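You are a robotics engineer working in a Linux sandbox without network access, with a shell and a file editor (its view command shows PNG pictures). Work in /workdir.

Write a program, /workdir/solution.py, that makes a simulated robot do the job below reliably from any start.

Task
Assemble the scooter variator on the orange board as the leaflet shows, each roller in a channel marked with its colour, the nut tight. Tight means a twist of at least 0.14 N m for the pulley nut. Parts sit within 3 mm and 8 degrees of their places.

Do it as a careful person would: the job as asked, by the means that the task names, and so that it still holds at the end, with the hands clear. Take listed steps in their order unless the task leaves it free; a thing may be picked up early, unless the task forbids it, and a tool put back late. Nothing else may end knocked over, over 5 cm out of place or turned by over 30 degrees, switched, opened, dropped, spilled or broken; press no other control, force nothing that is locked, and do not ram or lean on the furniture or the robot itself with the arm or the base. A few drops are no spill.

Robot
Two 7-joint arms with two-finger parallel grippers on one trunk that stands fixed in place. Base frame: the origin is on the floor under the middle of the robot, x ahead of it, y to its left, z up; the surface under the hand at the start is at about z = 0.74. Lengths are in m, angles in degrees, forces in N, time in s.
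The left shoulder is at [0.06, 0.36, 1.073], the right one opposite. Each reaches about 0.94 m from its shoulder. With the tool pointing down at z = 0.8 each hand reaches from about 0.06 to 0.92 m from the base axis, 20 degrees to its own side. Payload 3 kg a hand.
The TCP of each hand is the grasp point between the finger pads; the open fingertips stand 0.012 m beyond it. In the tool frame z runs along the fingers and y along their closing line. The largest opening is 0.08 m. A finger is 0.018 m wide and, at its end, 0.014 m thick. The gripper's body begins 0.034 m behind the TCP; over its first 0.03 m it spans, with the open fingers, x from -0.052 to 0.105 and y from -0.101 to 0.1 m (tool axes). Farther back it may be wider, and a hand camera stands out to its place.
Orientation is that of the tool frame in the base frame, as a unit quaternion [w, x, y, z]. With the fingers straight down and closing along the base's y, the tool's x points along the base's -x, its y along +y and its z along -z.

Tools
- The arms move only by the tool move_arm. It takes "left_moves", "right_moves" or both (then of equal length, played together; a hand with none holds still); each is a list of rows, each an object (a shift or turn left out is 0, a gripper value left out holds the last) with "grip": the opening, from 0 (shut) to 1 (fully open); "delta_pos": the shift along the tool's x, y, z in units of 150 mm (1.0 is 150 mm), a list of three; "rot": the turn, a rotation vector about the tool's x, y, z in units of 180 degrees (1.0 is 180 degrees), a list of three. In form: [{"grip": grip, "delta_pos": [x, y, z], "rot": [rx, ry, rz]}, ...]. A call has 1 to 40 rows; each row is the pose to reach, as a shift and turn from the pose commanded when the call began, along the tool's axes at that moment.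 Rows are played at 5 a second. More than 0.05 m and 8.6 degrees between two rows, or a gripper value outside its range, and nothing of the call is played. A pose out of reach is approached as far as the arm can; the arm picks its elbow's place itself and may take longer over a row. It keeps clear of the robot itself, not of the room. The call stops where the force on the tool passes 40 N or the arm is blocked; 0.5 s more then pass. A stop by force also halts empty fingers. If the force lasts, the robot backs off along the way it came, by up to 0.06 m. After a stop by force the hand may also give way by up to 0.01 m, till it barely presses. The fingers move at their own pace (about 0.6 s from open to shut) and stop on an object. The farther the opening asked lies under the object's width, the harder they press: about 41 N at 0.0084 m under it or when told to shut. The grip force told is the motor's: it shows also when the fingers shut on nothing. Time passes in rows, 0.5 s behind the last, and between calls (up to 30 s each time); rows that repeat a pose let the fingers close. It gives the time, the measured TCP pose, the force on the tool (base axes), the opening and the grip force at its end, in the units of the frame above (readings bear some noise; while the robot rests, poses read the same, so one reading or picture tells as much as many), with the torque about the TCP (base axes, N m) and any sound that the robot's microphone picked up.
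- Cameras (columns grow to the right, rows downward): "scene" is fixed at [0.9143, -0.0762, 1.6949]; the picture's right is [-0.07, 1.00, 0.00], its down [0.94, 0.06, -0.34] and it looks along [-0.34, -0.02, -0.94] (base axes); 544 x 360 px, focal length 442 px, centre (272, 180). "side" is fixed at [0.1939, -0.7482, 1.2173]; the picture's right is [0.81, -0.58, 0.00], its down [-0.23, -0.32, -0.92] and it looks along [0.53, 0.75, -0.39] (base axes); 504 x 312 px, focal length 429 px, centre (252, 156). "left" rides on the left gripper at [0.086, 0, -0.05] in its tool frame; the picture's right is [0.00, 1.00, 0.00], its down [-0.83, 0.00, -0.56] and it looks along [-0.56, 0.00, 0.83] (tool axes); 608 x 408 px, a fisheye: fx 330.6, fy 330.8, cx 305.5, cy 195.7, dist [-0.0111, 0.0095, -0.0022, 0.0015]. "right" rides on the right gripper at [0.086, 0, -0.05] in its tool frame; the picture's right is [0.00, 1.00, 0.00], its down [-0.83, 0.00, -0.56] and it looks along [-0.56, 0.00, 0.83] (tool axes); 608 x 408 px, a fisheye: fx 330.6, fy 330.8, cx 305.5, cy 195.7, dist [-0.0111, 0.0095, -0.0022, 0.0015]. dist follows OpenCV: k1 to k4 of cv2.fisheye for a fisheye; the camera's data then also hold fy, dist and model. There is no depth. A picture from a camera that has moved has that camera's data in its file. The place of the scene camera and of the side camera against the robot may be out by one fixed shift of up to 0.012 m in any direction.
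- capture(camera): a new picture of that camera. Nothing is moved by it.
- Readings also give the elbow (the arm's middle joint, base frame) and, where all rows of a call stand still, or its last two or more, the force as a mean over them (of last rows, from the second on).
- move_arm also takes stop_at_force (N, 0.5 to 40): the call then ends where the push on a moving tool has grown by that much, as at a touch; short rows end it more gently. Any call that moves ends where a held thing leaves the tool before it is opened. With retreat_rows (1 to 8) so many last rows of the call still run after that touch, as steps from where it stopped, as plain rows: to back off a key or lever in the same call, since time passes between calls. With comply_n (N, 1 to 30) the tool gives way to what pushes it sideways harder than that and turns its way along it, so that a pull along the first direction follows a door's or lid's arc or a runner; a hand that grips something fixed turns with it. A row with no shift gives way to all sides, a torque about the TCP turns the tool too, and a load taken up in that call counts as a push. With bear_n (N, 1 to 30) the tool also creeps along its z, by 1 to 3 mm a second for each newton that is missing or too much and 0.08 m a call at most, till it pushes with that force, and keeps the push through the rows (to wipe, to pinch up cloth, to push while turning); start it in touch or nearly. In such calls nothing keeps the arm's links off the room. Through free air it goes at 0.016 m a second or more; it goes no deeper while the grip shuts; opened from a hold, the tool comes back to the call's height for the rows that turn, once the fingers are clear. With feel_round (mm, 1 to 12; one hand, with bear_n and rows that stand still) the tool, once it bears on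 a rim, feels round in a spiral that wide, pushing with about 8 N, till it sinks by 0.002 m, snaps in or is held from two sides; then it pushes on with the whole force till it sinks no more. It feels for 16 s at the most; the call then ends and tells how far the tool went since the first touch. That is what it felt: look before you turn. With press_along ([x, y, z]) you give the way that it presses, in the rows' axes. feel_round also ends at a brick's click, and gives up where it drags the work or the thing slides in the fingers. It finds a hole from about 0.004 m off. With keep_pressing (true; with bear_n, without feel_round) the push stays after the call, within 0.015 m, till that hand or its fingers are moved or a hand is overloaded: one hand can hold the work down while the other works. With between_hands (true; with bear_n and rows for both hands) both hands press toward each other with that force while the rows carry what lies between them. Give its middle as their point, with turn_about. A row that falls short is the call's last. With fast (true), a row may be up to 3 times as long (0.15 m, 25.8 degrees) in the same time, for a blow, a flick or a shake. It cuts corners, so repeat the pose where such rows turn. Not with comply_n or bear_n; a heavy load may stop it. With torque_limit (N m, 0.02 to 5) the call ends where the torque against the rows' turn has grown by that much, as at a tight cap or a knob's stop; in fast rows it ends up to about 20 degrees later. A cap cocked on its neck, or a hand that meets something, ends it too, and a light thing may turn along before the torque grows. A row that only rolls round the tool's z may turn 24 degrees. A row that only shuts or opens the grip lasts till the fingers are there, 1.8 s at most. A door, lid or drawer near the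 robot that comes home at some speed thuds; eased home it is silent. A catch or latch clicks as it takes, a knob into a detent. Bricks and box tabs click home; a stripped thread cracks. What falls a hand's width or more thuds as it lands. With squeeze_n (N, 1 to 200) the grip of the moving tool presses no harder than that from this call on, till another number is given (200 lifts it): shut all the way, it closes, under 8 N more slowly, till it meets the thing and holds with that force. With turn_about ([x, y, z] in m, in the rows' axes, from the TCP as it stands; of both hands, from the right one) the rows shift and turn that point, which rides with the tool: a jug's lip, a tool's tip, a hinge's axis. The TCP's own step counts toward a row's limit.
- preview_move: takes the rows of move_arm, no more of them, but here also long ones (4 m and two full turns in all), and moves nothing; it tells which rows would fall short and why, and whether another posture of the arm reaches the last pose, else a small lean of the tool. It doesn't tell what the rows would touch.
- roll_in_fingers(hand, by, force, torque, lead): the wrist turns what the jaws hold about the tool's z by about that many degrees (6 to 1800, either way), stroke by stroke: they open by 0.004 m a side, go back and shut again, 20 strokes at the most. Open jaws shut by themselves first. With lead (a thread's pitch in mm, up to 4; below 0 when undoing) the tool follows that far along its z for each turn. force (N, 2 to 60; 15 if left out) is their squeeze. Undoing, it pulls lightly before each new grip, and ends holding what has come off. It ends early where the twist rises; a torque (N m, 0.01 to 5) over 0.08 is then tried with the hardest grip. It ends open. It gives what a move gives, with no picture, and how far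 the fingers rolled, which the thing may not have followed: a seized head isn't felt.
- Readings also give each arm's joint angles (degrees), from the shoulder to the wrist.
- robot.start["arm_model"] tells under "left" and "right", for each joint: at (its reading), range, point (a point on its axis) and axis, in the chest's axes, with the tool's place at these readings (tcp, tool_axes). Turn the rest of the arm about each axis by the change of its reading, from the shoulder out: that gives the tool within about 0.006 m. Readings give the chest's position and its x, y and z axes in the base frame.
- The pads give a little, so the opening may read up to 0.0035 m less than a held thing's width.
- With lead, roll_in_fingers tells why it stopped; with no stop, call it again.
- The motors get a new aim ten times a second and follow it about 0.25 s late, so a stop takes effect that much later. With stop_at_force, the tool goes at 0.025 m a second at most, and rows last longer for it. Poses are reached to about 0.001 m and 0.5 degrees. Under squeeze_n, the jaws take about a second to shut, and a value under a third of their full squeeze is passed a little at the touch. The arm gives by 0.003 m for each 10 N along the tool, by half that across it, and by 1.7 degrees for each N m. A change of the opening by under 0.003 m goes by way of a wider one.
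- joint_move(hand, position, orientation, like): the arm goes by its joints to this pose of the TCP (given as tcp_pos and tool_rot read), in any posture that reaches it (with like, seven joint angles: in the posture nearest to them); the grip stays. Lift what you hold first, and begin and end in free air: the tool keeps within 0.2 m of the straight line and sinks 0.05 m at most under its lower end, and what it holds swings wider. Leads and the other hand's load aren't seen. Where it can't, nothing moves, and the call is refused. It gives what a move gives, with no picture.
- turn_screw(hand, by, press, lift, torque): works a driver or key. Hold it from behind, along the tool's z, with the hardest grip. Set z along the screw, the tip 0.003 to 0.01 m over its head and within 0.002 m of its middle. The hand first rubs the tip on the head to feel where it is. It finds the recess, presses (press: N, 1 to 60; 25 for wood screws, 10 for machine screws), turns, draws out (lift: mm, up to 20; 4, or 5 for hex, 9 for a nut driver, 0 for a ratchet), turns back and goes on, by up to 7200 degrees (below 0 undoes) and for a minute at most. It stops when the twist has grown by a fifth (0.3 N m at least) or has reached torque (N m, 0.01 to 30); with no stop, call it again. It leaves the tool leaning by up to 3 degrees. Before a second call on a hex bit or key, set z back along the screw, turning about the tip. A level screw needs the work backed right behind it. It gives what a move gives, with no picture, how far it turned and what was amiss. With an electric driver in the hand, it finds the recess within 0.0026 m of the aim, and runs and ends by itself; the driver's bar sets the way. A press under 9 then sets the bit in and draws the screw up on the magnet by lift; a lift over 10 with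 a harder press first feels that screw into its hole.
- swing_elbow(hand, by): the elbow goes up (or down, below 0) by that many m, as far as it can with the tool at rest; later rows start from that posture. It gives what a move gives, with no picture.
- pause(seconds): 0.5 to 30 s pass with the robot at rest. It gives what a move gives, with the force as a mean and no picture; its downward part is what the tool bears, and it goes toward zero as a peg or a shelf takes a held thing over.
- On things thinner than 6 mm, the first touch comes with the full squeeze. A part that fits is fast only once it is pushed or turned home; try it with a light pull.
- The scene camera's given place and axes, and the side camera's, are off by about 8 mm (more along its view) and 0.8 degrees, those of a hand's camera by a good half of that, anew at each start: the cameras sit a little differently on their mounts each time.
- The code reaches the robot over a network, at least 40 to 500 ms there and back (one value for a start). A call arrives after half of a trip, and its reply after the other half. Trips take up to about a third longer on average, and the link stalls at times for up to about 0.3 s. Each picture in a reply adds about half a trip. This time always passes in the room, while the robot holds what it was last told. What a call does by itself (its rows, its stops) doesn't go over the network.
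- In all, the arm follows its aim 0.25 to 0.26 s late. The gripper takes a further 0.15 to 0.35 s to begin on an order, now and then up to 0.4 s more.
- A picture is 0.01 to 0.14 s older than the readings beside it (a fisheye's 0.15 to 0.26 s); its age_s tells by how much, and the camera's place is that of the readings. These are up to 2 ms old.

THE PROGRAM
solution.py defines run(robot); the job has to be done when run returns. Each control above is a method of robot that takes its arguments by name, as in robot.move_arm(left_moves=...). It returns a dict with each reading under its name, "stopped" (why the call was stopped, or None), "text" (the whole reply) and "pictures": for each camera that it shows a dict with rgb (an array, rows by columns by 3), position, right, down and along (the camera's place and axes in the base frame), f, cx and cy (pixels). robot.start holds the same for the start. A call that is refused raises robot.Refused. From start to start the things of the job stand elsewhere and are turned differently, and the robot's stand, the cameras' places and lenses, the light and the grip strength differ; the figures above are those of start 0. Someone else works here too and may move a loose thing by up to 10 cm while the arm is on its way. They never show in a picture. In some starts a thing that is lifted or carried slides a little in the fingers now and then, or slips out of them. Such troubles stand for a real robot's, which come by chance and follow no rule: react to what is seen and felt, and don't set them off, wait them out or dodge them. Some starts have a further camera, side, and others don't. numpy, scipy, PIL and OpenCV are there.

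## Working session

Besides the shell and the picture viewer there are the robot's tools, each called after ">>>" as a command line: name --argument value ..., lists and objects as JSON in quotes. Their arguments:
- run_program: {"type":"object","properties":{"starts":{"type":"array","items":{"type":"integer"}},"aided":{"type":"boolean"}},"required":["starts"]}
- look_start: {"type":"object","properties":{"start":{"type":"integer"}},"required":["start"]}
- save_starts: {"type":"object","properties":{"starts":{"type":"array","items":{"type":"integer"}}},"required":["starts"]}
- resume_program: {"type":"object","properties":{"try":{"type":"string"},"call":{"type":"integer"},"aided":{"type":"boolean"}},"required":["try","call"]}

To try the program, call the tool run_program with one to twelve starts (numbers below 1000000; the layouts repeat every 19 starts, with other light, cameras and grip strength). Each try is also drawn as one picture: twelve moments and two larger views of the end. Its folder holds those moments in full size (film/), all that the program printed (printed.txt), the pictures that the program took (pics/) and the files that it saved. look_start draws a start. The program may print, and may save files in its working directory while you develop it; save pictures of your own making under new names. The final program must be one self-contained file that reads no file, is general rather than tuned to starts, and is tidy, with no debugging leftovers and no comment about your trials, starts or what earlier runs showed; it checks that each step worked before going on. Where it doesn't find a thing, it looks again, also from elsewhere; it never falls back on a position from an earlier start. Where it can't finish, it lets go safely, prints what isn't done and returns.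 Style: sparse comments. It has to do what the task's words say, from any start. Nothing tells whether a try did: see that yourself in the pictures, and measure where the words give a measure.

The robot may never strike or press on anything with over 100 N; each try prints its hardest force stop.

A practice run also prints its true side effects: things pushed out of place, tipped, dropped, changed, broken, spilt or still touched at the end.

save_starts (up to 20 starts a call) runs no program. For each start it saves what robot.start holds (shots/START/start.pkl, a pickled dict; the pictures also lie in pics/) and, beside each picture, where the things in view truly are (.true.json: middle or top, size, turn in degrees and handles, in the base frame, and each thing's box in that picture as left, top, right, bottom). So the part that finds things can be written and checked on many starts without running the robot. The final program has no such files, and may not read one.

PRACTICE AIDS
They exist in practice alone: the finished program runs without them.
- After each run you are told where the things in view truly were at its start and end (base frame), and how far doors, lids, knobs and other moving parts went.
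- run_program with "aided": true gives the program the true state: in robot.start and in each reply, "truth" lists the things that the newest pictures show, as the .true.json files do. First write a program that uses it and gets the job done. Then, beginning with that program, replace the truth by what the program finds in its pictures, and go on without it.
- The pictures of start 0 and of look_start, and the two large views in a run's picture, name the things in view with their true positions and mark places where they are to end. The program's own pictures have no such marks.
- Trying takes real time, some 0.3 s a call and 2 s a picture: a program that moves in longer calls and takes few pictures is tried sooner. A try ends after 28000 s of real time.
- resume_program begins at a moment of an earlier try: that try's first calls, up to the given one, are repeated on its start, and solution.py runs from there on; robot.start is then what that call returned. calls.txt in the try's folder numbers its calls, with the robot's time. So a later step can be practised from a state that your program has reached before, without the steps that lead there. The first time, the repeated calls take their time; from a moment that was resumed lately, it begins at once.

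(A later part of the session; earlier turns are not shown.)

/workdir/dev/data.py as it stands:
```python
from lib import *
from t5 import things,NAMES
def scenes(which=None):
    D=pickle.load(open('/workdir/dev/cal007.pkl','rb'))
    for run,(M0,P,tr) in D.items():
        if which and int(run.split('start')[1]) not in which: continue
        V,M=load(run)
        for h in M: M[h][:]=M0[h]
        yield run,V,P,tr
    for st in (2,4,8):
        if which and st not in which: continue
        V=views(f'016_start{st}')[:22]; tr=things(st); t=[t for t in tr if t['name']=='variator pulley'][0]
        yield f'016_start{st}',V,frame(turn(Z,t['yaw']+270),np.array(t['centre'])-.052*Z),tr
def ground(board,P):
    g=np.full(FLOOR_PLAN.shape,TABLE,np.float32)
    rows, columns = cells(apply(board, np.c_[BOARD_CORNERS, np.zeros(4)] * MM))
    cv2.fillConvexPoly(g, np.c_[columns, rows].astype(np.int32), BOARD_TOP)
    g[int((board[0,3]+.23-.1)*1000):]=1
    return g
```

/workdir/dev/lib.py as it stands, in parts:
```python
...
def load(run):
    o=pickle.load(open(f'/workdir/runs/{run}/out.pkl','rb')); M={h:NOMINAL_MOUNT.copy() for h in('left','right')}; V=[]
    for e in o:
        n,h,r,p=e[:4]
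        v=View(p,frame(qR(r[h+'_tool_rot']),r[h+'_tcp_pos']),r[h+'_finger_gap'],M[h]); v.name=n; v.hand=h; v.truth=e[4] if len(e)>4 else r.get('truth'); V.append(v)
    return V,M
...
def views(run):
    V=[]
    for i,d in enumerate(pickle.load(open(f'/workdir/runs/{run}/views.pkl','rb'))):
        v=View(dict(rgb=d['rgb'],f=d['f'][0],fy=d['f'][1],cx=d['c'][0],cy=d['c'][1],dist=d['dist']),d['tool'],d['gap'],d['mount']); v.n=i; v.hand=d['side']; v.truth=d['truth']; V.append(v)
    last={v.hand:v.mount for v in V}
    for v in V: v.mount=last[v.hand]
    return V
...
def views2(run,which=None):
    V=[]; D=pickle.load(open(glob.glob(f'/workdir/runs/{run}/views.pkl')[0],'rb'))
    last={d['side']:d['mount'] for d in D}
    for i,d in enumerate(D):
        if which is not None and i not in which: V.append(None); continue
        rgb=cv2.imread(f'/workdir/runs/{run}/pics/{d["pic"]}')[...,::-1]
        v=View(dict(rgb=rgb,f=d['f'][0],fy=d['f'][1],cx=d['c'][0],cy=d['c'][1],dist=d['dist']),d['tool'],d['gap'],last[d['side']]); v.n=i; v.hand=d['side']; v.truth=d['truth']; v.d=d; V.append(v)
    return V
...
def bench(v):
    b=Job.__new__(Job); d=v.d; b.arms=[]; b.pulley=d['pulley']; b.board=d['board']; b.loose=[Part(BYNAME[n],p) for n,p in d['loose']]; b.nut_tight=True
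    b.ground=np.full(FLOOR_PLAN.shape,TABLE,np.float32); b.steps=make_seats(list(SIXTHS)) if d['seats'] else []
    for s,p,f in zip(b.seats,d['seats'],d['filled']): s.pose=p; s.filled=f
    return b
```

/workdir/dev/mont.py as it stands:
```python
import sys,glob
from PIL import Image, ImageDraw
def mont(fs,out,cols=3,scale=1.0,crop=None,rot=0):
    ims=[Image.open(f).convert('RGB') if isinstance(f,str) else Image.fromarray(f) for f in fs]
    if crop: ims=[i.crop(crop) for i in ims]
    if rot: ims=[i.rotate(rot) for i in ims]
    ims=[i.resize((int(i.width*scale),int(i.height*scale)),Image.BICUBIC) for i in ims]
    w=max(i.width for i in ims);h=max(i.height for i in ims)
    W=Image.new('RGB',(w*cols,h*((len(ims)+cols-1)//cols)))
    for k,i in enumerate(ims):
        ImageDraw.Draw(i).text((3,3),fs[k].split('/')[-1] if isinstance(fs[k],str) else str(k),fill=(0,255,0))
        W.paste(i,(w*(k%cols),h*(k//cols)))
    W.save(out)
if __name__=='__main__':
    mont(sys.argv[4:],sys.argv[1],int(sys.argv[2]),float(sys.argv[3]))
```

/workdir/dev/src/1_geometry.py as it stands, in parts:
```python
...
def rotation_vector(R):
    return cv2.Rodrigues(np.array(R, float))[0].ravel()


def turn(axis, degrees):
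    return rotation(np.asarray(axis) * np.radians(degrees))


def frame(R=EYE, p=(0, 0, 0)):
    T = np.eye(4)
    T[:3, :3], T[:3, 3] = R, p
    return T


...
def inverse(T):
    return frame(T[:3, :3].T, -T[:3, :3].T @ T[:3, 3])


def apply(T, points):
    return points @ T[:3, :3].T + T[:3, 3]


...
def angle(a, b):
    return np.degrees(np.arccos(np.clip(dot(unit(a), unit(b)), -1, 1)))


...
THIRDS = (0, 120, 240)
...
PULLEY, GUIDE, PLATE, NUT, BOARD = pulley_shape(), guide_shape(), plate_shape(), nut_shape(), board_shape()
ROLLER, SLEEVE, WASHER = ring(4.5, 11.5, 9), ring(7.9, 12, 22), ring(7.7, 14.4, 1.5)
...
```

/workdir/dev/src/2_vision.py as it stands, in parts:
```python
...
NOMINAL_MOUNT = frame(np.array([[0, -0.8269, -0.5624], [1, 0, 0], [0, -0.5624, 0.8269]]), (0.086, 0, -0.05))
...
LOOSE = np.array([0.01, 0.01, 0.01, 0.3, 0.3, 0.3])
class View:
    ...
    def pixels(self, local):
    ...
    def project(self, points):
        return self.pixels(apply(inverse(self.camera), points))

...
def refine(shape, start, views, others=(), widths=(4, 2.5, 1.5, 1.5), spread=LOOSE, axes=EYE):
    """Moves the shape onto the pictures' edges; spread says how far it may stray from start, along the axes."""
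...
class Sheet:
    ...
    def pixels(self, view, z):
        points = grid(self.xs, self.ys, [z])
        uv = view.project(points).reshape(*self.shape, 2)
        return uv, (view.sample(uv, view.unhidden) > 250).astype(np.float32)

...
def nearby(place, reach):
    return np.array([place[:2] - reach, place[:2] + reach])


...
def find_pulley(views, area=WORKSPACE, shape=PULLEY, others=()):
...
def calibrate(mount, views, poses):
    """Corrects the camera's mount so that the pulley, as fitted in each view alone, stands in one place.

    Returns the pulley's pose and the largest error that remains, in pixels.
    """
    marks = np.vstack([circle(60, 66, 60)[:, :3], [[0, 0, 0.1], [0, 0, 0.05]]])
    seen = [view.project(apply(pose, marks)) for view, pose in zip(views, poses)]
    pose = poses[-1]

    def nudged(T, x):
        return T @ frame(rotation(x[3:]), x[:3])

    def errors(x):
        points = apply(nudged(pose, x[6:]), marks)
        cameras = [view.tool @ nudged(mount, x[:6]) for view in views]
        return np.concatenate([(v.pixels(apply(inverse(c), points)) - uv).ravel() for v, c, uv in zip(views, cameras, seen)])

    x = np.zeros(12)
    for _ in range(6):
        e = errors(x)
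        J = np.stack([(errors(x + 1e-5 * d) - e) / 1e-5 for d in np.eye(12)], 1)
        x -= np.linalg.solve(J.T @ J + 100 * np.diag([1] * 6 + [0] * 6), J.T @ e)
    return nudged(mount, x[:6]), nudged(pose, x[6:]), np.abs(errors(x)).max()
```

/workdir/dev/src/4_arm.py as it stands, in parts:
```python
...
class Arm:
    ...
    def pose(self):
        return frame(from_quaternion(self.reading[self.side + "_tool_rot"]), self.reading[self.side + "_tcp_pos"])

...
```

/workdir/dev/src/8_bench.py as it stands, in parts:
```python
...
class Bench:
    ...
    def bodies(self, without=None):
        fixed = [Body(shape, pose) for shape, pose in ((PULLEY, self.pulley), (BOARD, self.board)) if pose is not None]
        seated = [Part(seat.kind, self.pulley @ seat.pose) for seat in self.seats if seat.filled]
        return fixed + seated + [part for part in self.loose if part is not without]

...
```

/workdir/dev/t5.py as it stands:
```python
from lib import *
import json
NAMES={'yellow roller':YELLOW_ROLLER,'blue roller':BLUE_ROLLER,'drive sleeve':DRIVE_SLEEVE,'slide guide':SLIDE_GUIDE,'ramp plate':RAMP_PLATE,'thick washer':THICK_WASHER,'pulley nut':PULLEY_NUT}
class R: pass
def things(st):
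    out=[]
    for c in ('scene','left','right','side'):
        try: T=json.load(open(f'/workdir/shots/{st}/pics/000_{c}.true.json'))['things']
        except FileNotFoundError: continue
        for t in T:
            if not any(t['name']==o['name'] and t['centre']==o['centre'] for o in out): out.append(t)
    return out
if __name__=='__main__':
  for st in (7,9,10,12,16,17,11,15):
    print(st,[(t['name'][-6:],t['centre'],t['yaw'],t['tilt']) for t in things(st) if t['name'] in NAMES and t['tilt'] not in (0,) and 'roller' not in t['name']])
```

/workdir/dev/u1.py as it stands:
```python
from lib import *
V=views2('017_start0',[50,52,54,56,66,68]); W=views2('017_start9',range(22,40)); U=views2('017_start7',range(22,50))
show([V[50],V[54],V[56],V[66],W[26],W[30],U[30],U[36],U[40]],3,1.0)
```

View /workdir/pics/a.png

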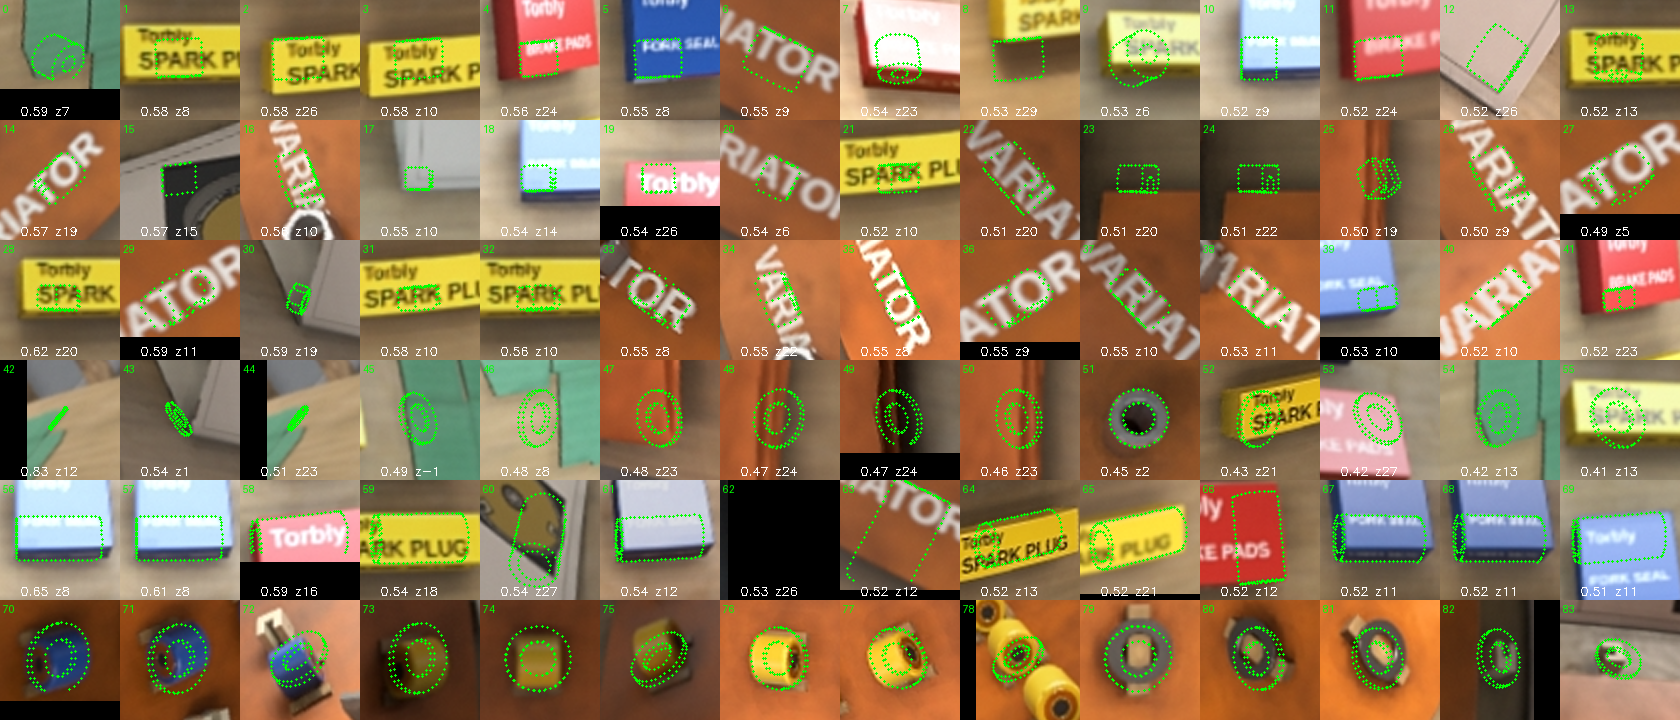

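```bash
cd /workdir && ls runs/017_start0/pics/*.png | wc -l; ls runs/017_start0/pics/*.png | tail -5;  python3 -c "
import pickle
for s in (0,7,9):
    D=pickle.load(open(f'runs/017_start{s}/views.pkl','rb')); print(len(D),[d['pic'] for d in D[:3]], D[-1]['pic'])"; ls runs/017_start7/pics/*.png | wc -l;  ls runs/016_start1/pics/*.png | wc -l; cat runs/017_start0/pics/005_left.json | head -c 600
```

```text
211
runs/017_start0/pics/857_left.png
runs/017_start0/pics/862_left.png
runs/017_start0/pics/865_left.png
runs/017_start0/pics/868_left.png
runs/017_start0/pics/871_left.png
207 ['005_left.png', '008_left.png', '011_left.png'] 809_left.png
325 ['005_left.png', '008_left.png', '011_left.png'] 1349_left.png
278 ['005_left.png', '008_left.png', '011_left.png'] 937_left.png
329
85
{"position": [0.4193, 0.1011, 1.0509], "right": [-0.0007, 1.0, -0.0015], "down": [0.9691, 0.0011, 0.2465], "along": [0.2465, -0.0012, -0.9691], "f": 330.6, "cx": 305.5, "cy": 195.7, "fy": 330.8, "dist": [-0.0111, 0.0095, -0.0022, 0.0015], "model": "fisheye", "age_s": 0.238}
```

```bash
cd /workdir/dev && python3 - <<'EOF'
s=open('lib.py').read()
s=s.replace("""    for i,d in enumerate(D):
        if which is not None""","""    files=sorted((f for f in glob.glob(f'/workdir/runs/{run}/pics/*.png') if '/000_' not in f),key=lambda f:int(f.split('/')[-1].split('_')[0]))
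    for i,d in enumerate(D):
        if which is not None""").replace("""cv2.imread(f'/workdir/runs/{run}/pics/{d["pic"]}')""","cv2.imread(files[i])")
open('lib.py','w').write(s)
EOF
python3 u1.py; grep -n -A3 -B3 joint_move ../runs/017_start0/calls.txt | head -20; sed -n '150,170p' ../runs/017_start0/calls.txt
```

```text
181-181 347.7 s pause
182-182 347.9 s capture
183-183 361.6 s move_arm
184:184 364.3 s joint_move
185-185 369.6 s move_arm
186-186 370.7 s pause
187-187 370.9 s capture
--
259-259 527.7 s pause
260-260 527.9 s capture
261-261 536.3 s move_arm
262:262 538.1 s joint_move
263-263 543.6 s move_arm
264-264 544.7 s pause
265-265 544.9 s capture
--
303-303 670.5 s pause
304-304 670.6 s capture
305-305 680.9 s move_arm
306:306 682.6 s joint_move
150 265.9 s pause
151 266.1 s capture
152 268.6 s move_arm
153 269.7 s pause
154 269.9 s capture
155 271.6 s move_arm
156 272.8 s pause
157 272.9 s capture
158 275.1 s move_arm
159 276.3 s pause
160 276.4 s capture
161 303.2 s move_arm
162 304.3 s pause
163 304.4 s capture
164 307.9 s move_arm
165 309.1 s pause
166 309.2 s capture
167 315.7 s move_arm
168 316.8 s pause
169 316.9 s capture
170 322.3 s move_arm
```

View /workdir/pics/a.png

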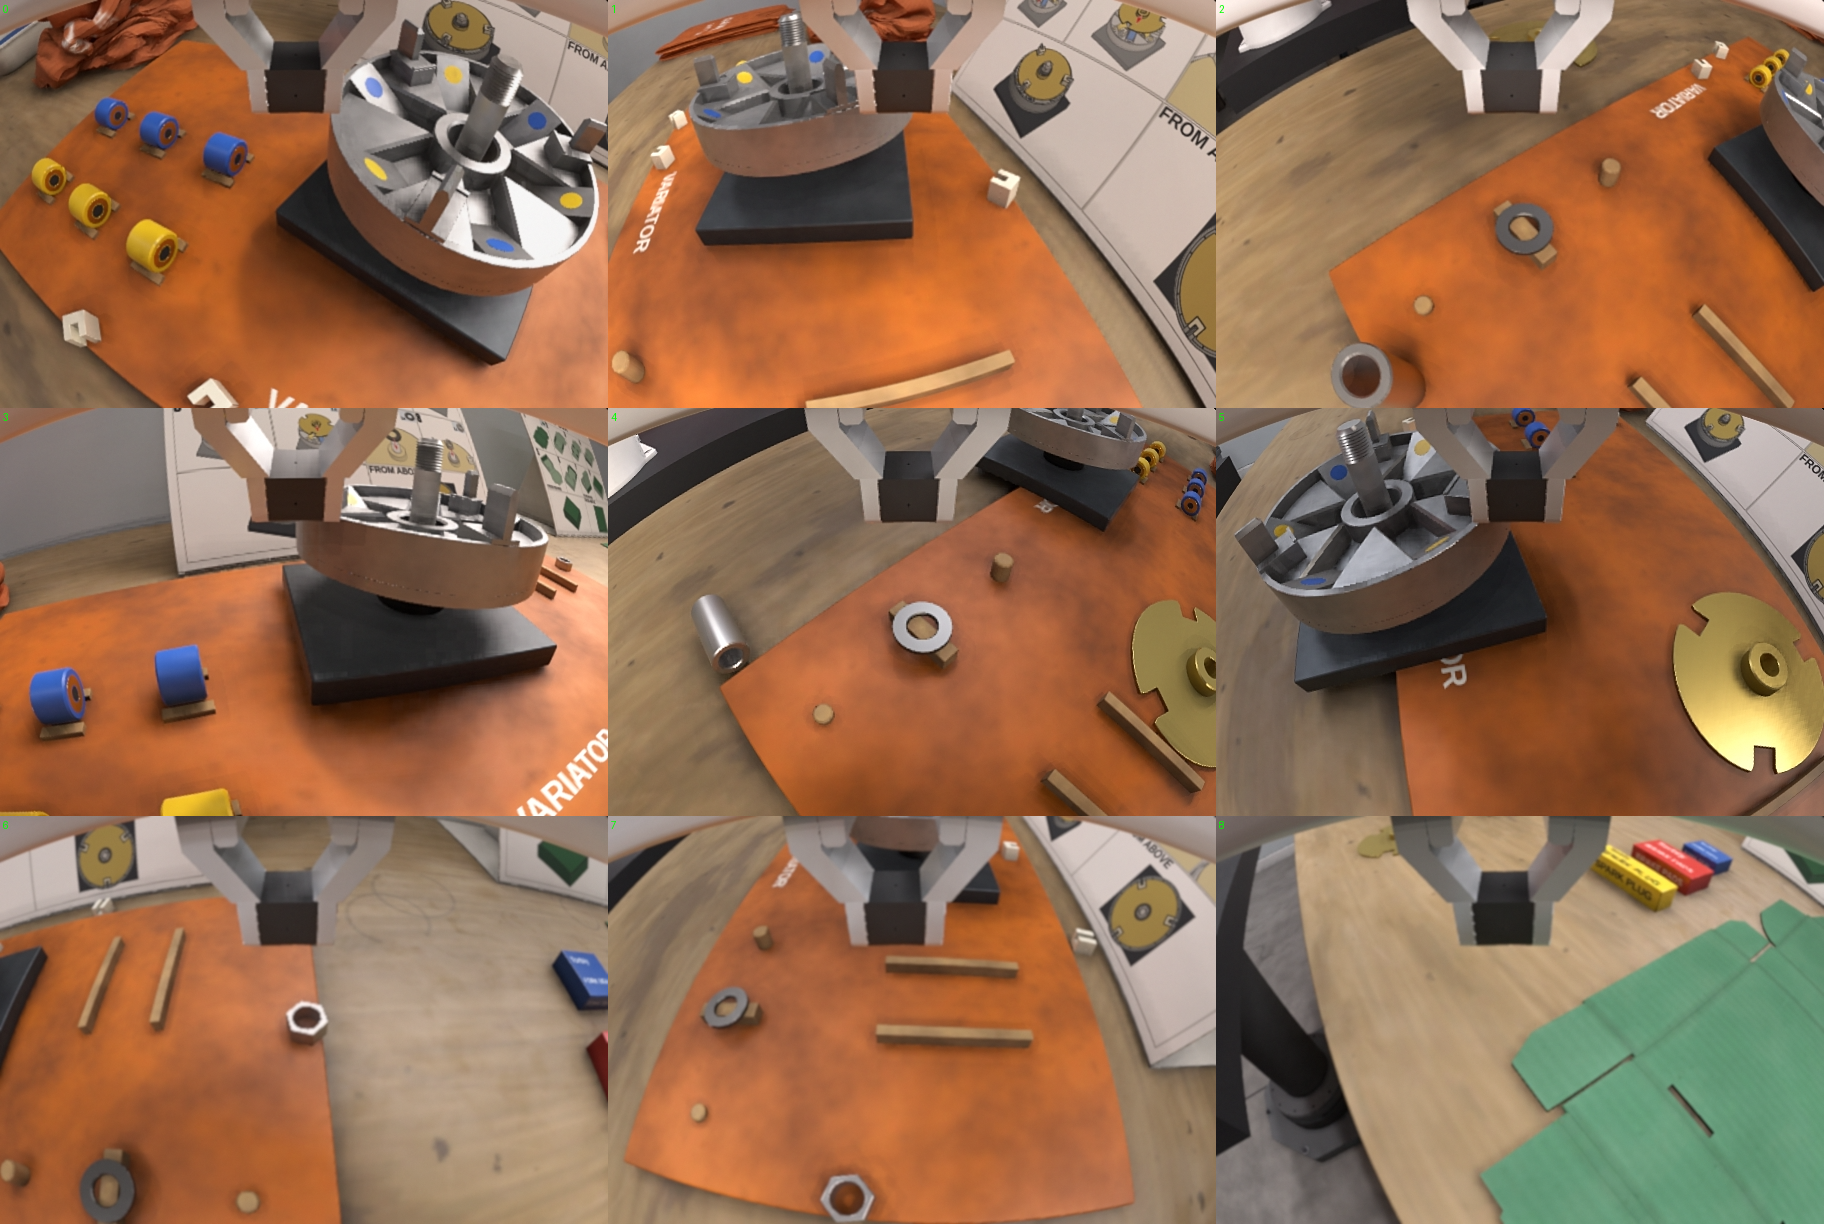

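```bash
cd /workdir/dev && python3 - <<'EOF'
s=open('src/2_vision.py').read()
s=s.replace("""    Returns the pulley's pose and the largest error that remains, in pixels.
""","""    Also returns the pulley's pose, the largest error that remains (pixels), and how far a pixel's error moves the pulley.
""").replace("""        x -= np.linalg.solve(J.T @ J + 100 * np.diag([1] * 6 + [0] * 6), J.T @ e)
    return nudged(mount, x[:6]), nudged(pose, x[6:]), np.abs(errors(x)).max()""","""        covariance = np.linalg.inv(J.T @ J + 100 * np.diag([1] * 6 + [0] * 6))
        x -= covariance @ J.T @ e
    return nudged(mount, x[:6]), nudged(pose, x[6:]), np.abs(errors(x)).max(), np.sqrt(np.trace(covariance[6:9, 6:9]))""")
open('src/2_vision.py','w').write(s)
EOF
cat > u2.py <<'EOF'
from lib import *
def pp(T): return f"{np.round(T[:3,3]*1000,1)} r{np.round(np.degrees(rotation_vector(T[:3,:3])),1)}"
from data import scenes
def cal(vs,P):
    for v in vs: v.mount=NOMINAL_MOUNT.copy()
    fs=[find_pulley([v],area=nearby(P[:3,3],.1)) for v in vs]
    ps=[min((f.pose@frame(turn(Z,a)) for a in THIRDS),key=lambda p:angle(p[:3,0],P[:3,0])) for f in fs]
    r=calibrate(NOMINAL_MOUNT,vs,ps); print([round(f.quality,2) for f in fs],pp(inverse(NOMINAL_MOUNT)@r[0]),pp(r[1]),round(r[2],2),round(r[3]*1000,1))
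for st in (0,7,9):
    V=views2(f'017_start{st}',range(14,24)); P=V[22].d['pulley']
    cal(V[14:18],P); cal(V[18:22],P)
for run,V,P,tr in scenes([2,4,8]):
    print(run); cal(V[7:11],P); cal(V[18:22],P)
EOF
python3 u2.py
```

```text
[np.float64(0.74), np.float64(0.72), np.float64(0.71), np.float64(0.67)] [-4.1 -1.8  0.3] r[-0.   0.5  0.1] [ 751.1 -102.5  750.8] r[ -0.2   0.2 168.3] 0.5 5.9
[np.float64(0.69), np.float64(0.73), np.float64(0.7), np.float64(0.69)] [ 3.2 -4.8  3.3] r[ 0.2 -1.4  1.3] [ 751.3 -102.1  743.3] r[ -0.1   0.  166.5] 0.25 16.1
[np.float64(0.74), np.float64(0.72), np.float64(0.71), np.float64(0.74)] [-1.1 -3.4  0.4] r[-1.  -0.   0.1] [702.   33.8 745.2] r[   0.1   -0.2 -178.2] 0.29 11.4
[np.float64(0.65), np.float64(0.66), np.float64(0.64), np.float64(0.65)] [-4.4  5.6 -0.1] r[-0.4  0.1  0.2] [701.5  34.3 751.3] r[  -0.3    0.2 -177.7] 0.87 1.5
[np.float64(0.69), np.float64(0.76), np.float64(0.75), np.float64(0.74)] [-2.4  0.8  1.2] r[-0.2  0.4 -0.7] [555.2  27.4 746.9] r[-1.7 -1.7 93.1] 0.28 3.6
[np.float64(0.74), np.float64(0.76), np.float64(0.76), np.float64(0.75)] [-1.1 -0.3 -1.7] r[-0.1  0.2 -0. ] [555.2  26.7 748.5] r[-1.7 -1.6 92.9] 0.24 4.3
016_start2
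[np.float64(0.74), np.float64(0.69), np.float64(0.68), np.float64(0.73)] [ 2.5 -1.   4.2] r[-0.4 -0.3 -0. ] [648.   56.2 751.8] r[-0.   0.  47.4] 0.31 0.6
[np.float64(0.67), np.float64(0.43), np.float64(0.7), np.float64(0.7)] [-19.8  -9.5   9.3] r[-0.2  5.9 -0.9] [644.4  59.6 751.9] r[ 3.4  1.5 46.9] 22.26 0.6
016_start4
[np.float64(0.72), np.float64(0.73), np.float64(0.67), np.float64(0.73)] [-3.6  1.5 -0.5] r[ 0.   0.  -0.2] [743.2   0.7 752. ] r[-0.3  0.  25.3] 0.69 0.7
[np.float64(0.7), np.float64(0.69), np.float64(0.68), np.float64(0.71)] [ 1.3 -3.   3.4] r[ 0.4 -0.3 -0.2] [742.9   0.6 751.7] r[-0.  -0.  24.9] 0.89 0.6
016_start8
[np.float64(0.75), np.float64(0.74), np.float64(0.74), np.float64(0.72)] [-2.5  0.4 -3.5] r[-0.3  0.3  0.1] [738.1  84.3 752.2] r[   0.1    0.  -168.9] 0.46 0.7
[np.float64(0.7), np.float64(0.67), np.float64(0.71), np.float64(0.73)] [-4.2 -1.1  3.1] r[ 0.2 -0.3 -0. ] [737.8  84.1 751.3] r[  -0.   -0. -169.] 0.49 0.7
```

```bash
cd /workdir && grep -v "^  recognise" runs/017_start0/log.txt | grep -v "refit_pulley\|check_load\|no clear view\|stopped in row 3" | cut -c1-190 | tail -75 | head -50
```

```text
  refit v187,188 q=0.17 n=104 d=[-0.8 -0.5  0.1] r[ 0.5 -4.7  0. ]
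  refit v188 q=0.82 n=51 d=[ 0.  0. -0.] r[-0.  0. -0.]
TROUBLE #748 t=1653 cpu=744 there is no room to grip the yellow roller None
TROUBLE #749 t=1656 cpu=746 there is no room to grip the yellow roller [661.4  23.  751.6]
LOOK_AROUND #750 t=1659 cpu=746 [661.4  23.  751.6]
FIND_PULLEY_AGAIN #759 t=1671 cpu=746
  ADD blue roller [731.2 140.  761.8] r[  2.7 125.1 127. ] 
  ADD blue roller [537.4 117.6 750. ] r[  17.3 -116.3 -119.8] 
  ADD yellow roller [661.2  27.8 751.3] r[  5.7 123.4 125.7] 
  ADD yellow roller [542.8  96.6 746.9] r[-175.4   -0.     5.1] 
  ADD slide guide [530.8  40.1 746.8] r[-16.7 178.2   0.2] 
  ADD drive sleeve [725.3 -37.1 753.4] r[ 69.1 -83.4 -72.6] 
SEARCHED #799 t=1767 cpu=821 missing {'yellow roller': 1, 'blue roller': 1}
CHOOSE #799 t=1767 cpu=826 yellow roller left at [661.2  27.8 751.3] cost 6.3 width 18.0 open 27.0 lean 30 twist -112
  refit v204,205 q=0.24 n=126 d=[-0.  -0.9  0.4] r[-0.1 -5.1  0.1]
  refit v205 q=0.60 n=57 d=[ 0. -0.  0.] r[-0.  0.  0.]
  refit v204,205,206 q=0.58 n=195 d=[-0.3  0.4 -0. ] r[ 0.6  0.9 -0. ]
  refit v206 q=0.60 n=69 d=[-0. -0.  0.] r[ 0. -0. -0.]
  hover yellow roller left at [660.8  24.8 762.4] cost 0.2 width 23.0 open 37.0 lean 8 twist -17 
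  align 0 err [-0.3 -0.1 -1.1]
  align 2 err [ 0.2  0.7 -0.5]
  took gap 21.8 load [-0.3 -0.   7.4]
STAGE #814 t=1823 cpu=828 yellow roller
TROUBLE #816 t=1827 cpu=828 the left arm was stopped: out of reach None
STAGE #817 t=1829 cpu=828 yellow roller
TROUBLE #819 t=1835 cpu=829 the left arm was stopped: out of reach None
STAGE #820 t=1836 cpu=829 yellow roller
TROUBLE #823 t=1845 cpu=829 the left arm was stopped: out of reach None
STAGE #824 t=1846 cpu=829 yellow roller
  #828 move_arm stopped=stopped in row 1 (left hand): the force on the tool passed i F=[0.7, -0.1, 1.2] gap=0.0217 at [0.5327, -0.0413, 0.7753]
TROUBLE #828 t=1853 cpu=830 the left arm was stopped: stopped in row 1 (left hand): the force on the tool passed its limit at 41 N (the readings are from after the stop); the commanded pose 
STAGE #829 t=1854 cpu=830 yellow roller
  #835 move_arm stopped=stopped in row 1 (left hand): the force on the tool passed i F=[0.7, 0.8, 3.8] gap=0.022 at [0.5312, -0.0412, 0.7718]
TROUBLE #835 t=1862 cpu=830 the left arm was stopped: stopped in row 1 (left hand): the force on the tool passed its limit at 42 N (the readings are from after the stop); the commanded pose 
STAGE #836 t=1863 cpu=830 yellow roller
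  #841 move_arm stopped=stopped in row 1 (left hand): the force on the tool passed i F=[0.5, 0.4, 5.3] gap=0.022 at [0.5334, -0.0399, 0.7749]
TROUBLE #841 t=1870 cpu=831 the left arm was stopped: stopped in row 1 (left hand): the force on the tool passed its limit at 43 N (the readings are from after the stop); the commanded pose 
STAGE #842 t=1871 cpu=831 yellow roller
  #847 move_arm stopped=stopped in row 1 (left hand): the force on the tool passed i F=[0.8, -0.5, 1.6] gap=0.0219 at [0.5343, -0.0418, 0.7751]
TROUBLE #847 t=1879 cpu=832 the left arm was stopped: stopped in row 1 (left hand): the force on the tool passed its limit at 46 N (the readings are from after the stop); the commanded pose 
STAGE #848 t=1880 cpu=832 yellow roller
  #854 move_arm stopped=stopped in row 1 (left hand): the force on the tool passed i F=[-0.1, -0.1, 2.9] gap=0.0219 at [0.5302, -0.041, 0.7743]
TROUBLE #854 t=1892 cpu=832 the left arm was stopped: stopped in row 1 (left hand): the force on the tool passed its limit at 41 N (the readings are from after the stop); the commanded pose 
STAGE #855 t=1893 cpu=832 yellow roller
  #860 move_arm stopped=stopped in row 1 (left hand): the force on the tool passed i F=[0.8, 1.3, 4.3] gap=0.0219 at [0.5349, -0.0397, 0.7751]
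TROUBLE #860 t=1902 cpu=833 the left arm was stopped: stopped in row 1 (left hand): the force on the tool passed its limit at 41 N (the readings are from after the stop); the commanded pose 
STAGE #861 t=1903 cpu=833 yellow roller
TROUBLE #870 t=1914 cpu=834 the left arm doesn't get to its place None
STAGE #871 t=1916 cpu=834 yellow roller
  #875 move_arm stopped=stopped in row 1 (left hand): the force on the tool passed i F=[1.7, 1.0, 4.1] gap=0.0219 at [0.5331, -0.0389, 0.7763]
```

```bash
cd /workdir && for s in 0 7 9; do ls -l --time-style=full-iso runs/017_start$s/{solution.py,log.txt,film.png,pics/005_left.png} | awk '{print $7,$9}'; tail -1 runs/017_start$s/log.txt; done;  for s in 1 2 3; do ls -l --time-style=full-iso runs/016_start$s/{solution.py,log.txt,film.png} | awk '{print $7,$9}'; wc -l runs/016_start$s/calls.txt; done
```

```text
00:00:00.000000000 runs/017_start0/film.png
20:33:07.360855181 runs/017_start0/log.txt
00:00:00.000000000 runs/017_start0/pics/005_left.png
19:39:52.863894290 runs/017_start0/solution.py
END #903 t=1972 cpu=837
00:00:00.000000000 runs/017_start7/film.png
20:52:40.042226804 runs/017_start7/log.txt
00:00:00.000000000 runs/017_start7/pics/005_left.png
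19:39:49.434865664 runs/017_start7/solution.py
END #1351 t=2747 cpu=872
00:00:00.000000000 runs/017_start9/film.png
20:32:51.608854427 runs/017_start9/log.txt
00:00:00.000000000 runs/017_start9/pics/005_left.png
19:39:49.998738490 runs/017_start9/solution.py
END #938 t=2247 cpu=658
00:00:00.000000000 runs/016_start1/film.png
19:03:42.724598458 runs/016_start1/log.txt
18:36:15.537741760 runs/016_start1/solution.py
463 runs/016_start1/calls.txt
00:00:00.000000000 runs/016_start2/film.png
18:48:04.232553547 runs/016_start2/log.txt
18:36:16.687044481 runs/016_start2/solution.py
340 runs/016_start2/calls.txt
00:00:00.000000000 runs/016_start3/film.png
18:41:50.020535639 runs/016_start3/log.txt
18:36:16.545123619 runs/016_start3/solution.py
152 runs/016_start3/calls.txt
```

```bash
cd /workdir/dev
cat > u3.py <<'EOF'
from lib import *
from t5 import things
def pp(T): return f"{np.round(T[:3,3]*1000,1)} r{np.round(np.degrees(rotation_vector(T[:3,:3])),1)}"
out={}
for st in (0,7,9):
    run=f'017_start{st}'; V=views2(run,range(0,130)); out[run]={}
    for h in('left','right'):
        vs,ps=[],[]
        for v in V[14:130]:
            if v.hand!=h or v.d['pulley'] is None: continue
            P=v.d['pulley']; c=apply(P,.07*Z); uv=v.project(c[None])[0]
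            if np.linalg.norm(v.eye-c)>.27 or (np.abs(uv-v.centre)>(190,110)).any(): continue
            b=bench(v); oth=[x for x in b.bodies() if x.shape is ROLLER]
            f=refine(PULLEY,P,[v],oth,widths=(12,8,6,4,2.5,1.5,1.5),spread=LOOSE*2)
            if f.quality>.6 and f.count>330: vs.append(v); ps.append(min((f.pose@frame(turn(Z,a)) for a in THIRDS),key=lambda p:angle(p[:3,0],P[:3,0])))
        for k in range(3):
            r=calibrate(vs[0].mount,vs,ps)
            e=[np.abs(v.pixels(apply(inverse(v.tool@r[0]),apply(r[1],PULLEY.edges[:,:3])))-v.project(apply(p,PULLEY.edges[:,:3]))).mean() for v,p in zip(vs,ps)]
            if k<2: keep=np.array(e)<max(.4,np.median(e)*2); vs=[v for v,q in zip(vs,keep) if q]; ps=[v for v,q in zip(ps,keep) if q]
        print(run,h,len(vs),pp(inverse(NOMINAL_MOUNT)@r[0]),pp(r[1]),round(r[2],2),round(r[3]*1000,1)); out[run][h]=r[0]; out[run]['P'+h]=r[1]
pickle.dump(out,open('cal017.pkl','wb'))
for st in range(19):
    T=things(st); w=[t for t in T if t['name']=='thick washer'][0]; b=np.array(w['centre'][:2])+(.085,.19)
    print(st,b,[(t['name'].split()[-1][:3],*np.round((np.array(t['centre'][:2])-b)*100).astype(int).tolist()) for t in T if t['name'] in('slide guide','drive sleeve','ramp plate','pulley nut','variator pulley')])
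EOF
python3 u3.py
```

```text
017_start0 left 4 [-4.1 -1.8  0.3] r[-0.   0.5  0.1] [ 751.1 -102.5  750.8] r[ -0.2   0.2 168.3] 0.51 5.9
017_start0 right 7 [-1.8  1.3 -2.6] r[0.2 0.  0. ] [ 751.3 -102.   751.9] r[ -0.1  -0.  168.3] 0.43 1.4
017_start7 left 7 [-3.6 -1.6 -1.6] r[-1.1  0.7 -0.2] [702.4  34.2 748.4] r[   0.2   -0.2 -177.4] 0.94 1.7
017_start7 right 3 [-5.2  6.8 -1.6] r[-0.6  0.5 -0.4] [701.1  34.4 753.5] r[  -0.1    0.3 -177. ] 0.34 11.9
017_start9 left 12 [-0.9  3.  -0.7] r[-0.2 -0.1 -0.3] [555.2  27.1 749.9] r[-1.7 -1.7 92.5] 0.72 1.0
017_start9 right 5 [-0.7 -0.1 -2. ] r[-0.1  0.1  0.1] [555.2  26.8 748.5] r[-1.7 -1.6 92.7] 0.41 2.9
0 [ 0.73 -0.1 ] [('pul', 2, 0), ('gui', -12, 6), ('gui', 13, -6), ('gui', -13, 14), ('sle', -6, -28), ('pla', -26, -3), ('nut', 5, -26)]
1 [ 0.7  -0.06] [('pul', 3, -1), ('gui', -19, 22), ('gui', -4, 34), ('gui', -5, 12), ('sle', -11, -1), ('pla', 4, -17), ('nut', -15, -33)]
2 [0.63 0.05] [('pul', 2, 1), ('gui', -10, 9), ('gui', -9, 31), ('gui', 4, 13), ('sle', -18, 13), ('pla', 5, -18), ('nut', -4, -17)]
3 [ 0.63 -0.1 ] [('pul', -10, 0), ('gui', -16, 16), ('gui', -14, 24), ('gui', 12, -8), ('sle', 5, -25), ('pla', 8, 2), ('nut', -9, -35)]
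4 [0.68 0.05] [('pul', 6, -4), ('gui', -15, 4), ('gui', -6, 6), ('gui', -14, 27), ('sle', -17, -22), ('pla', 5, -28), ('nut', -19, -14)]
5 [ 0.73 -0.1 ] [('pul', -17, 0), ('gui', 16, 27), ('gui', 2, 28), ('gui', 7, 4), ('sle', 9, 0), ('pla', 5, -18), ('nut', 6, -28)]
6 [ 0.68 -0.05] [('pul', 6, -4), ('gui', -9, 4), ('gui', 12, 28), ('gui', -12, 8), ('sle', -7, -34), ('pla', 5, -26), ('nut', -21, -22)]
7 [0.68 0.05] [('pul', 2, -1), ('gui', 11, 2), ('gui', 15, -10), ('gui', -5, 9), ('sle', 8, 13), ('pla', -26, -28), ('nut', 0, -28)]
8 [0.68 0.1 ] [('pul', 6, -1), ('gui', 10, 20), ('gui', 15, 30), ('gui', -13, -6), ('sle', -16, -22), ('pla', 5, -18), ('nut', -11, -2)]
9 [ 0.68 -0.01] [('pul', -13, 3), ('gui', 5, 20), ('gui', 11, 24), ('gui', -12, 27), ('sle', -17, -28), ('pla', 6, -8), ('nut', -1, -35)]
10 [0.63 0.1 ] [('pul', 0, 0), ('gui', -2, 34), ('gui', 13, 16), ('gui', 12, 1), ('sle', 16, 7), ('pla', 5, -18), ('nut', -19, 3)]
11 [0.73 0.09] [('pul', 0, 0), ('gui', -6, 9), ('gui', 8, 10), ('gui', 5, -18), ('sle', -14, 15), ('pla', -5, -30), ('nut', -12, 3)]
12 [ 0.68 -0.01] [('pul', 1, -8), ('gui', -12, 24), ('gui', -2, 30), ('gui', -4, -20), ('sle', -16, -30), ('pla', 6, -27), ('nut', -10, 0)]
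13 [ 0.68 -0.01] [('pul', 8, 3), ('gui', -3, 27), ('gui', 5, 17), ('gui', -6, -11), ('sle', -9, -35), ('pla', -20, 1), ('nut', -11, -28)]
14 [0.73 0.05] [('pul', -8, 0), ('gui', -17, 15), ('gui', -8, 30), ('gui', 8, 6), ('sle', 13, 6), ('pla', 5, -18), ('nut', -24, -7)]
15 [ 0.73 -0.05] [('pul', -14, -3), ('gui', 4, 14), ('gui', 15, 0), ('gui', 11, 18), ('sle', -18, -25), ('pla', 4, -30), ('nut', -1, -13)]
16 [0.73 0.05] [('pul', -18, 6), ('gui', -9, 30), ('gui', -1, 5), ('gui', -5, 3), ('sle', 17, 6), ('pla', 2, -7), ('nut', -13, -9)]
17 [ 0.63 -0.1 ] [('pul', -18, 0), ('gui', -3, 31), ('gui', 17, 26), ('gui', -7, 28), ('sle', -2, 8), ('pla', 3, -6), ('nut', 3, -30)]
18 [ 0.63 -0.01] [('pul', 7, 2), ('gui', -3, 32), ('gui', 16, 26), ('gui', -5, -17), ('sle', -15, -9), ('pla', 5, -18), ('nut', -27, -30)]
```

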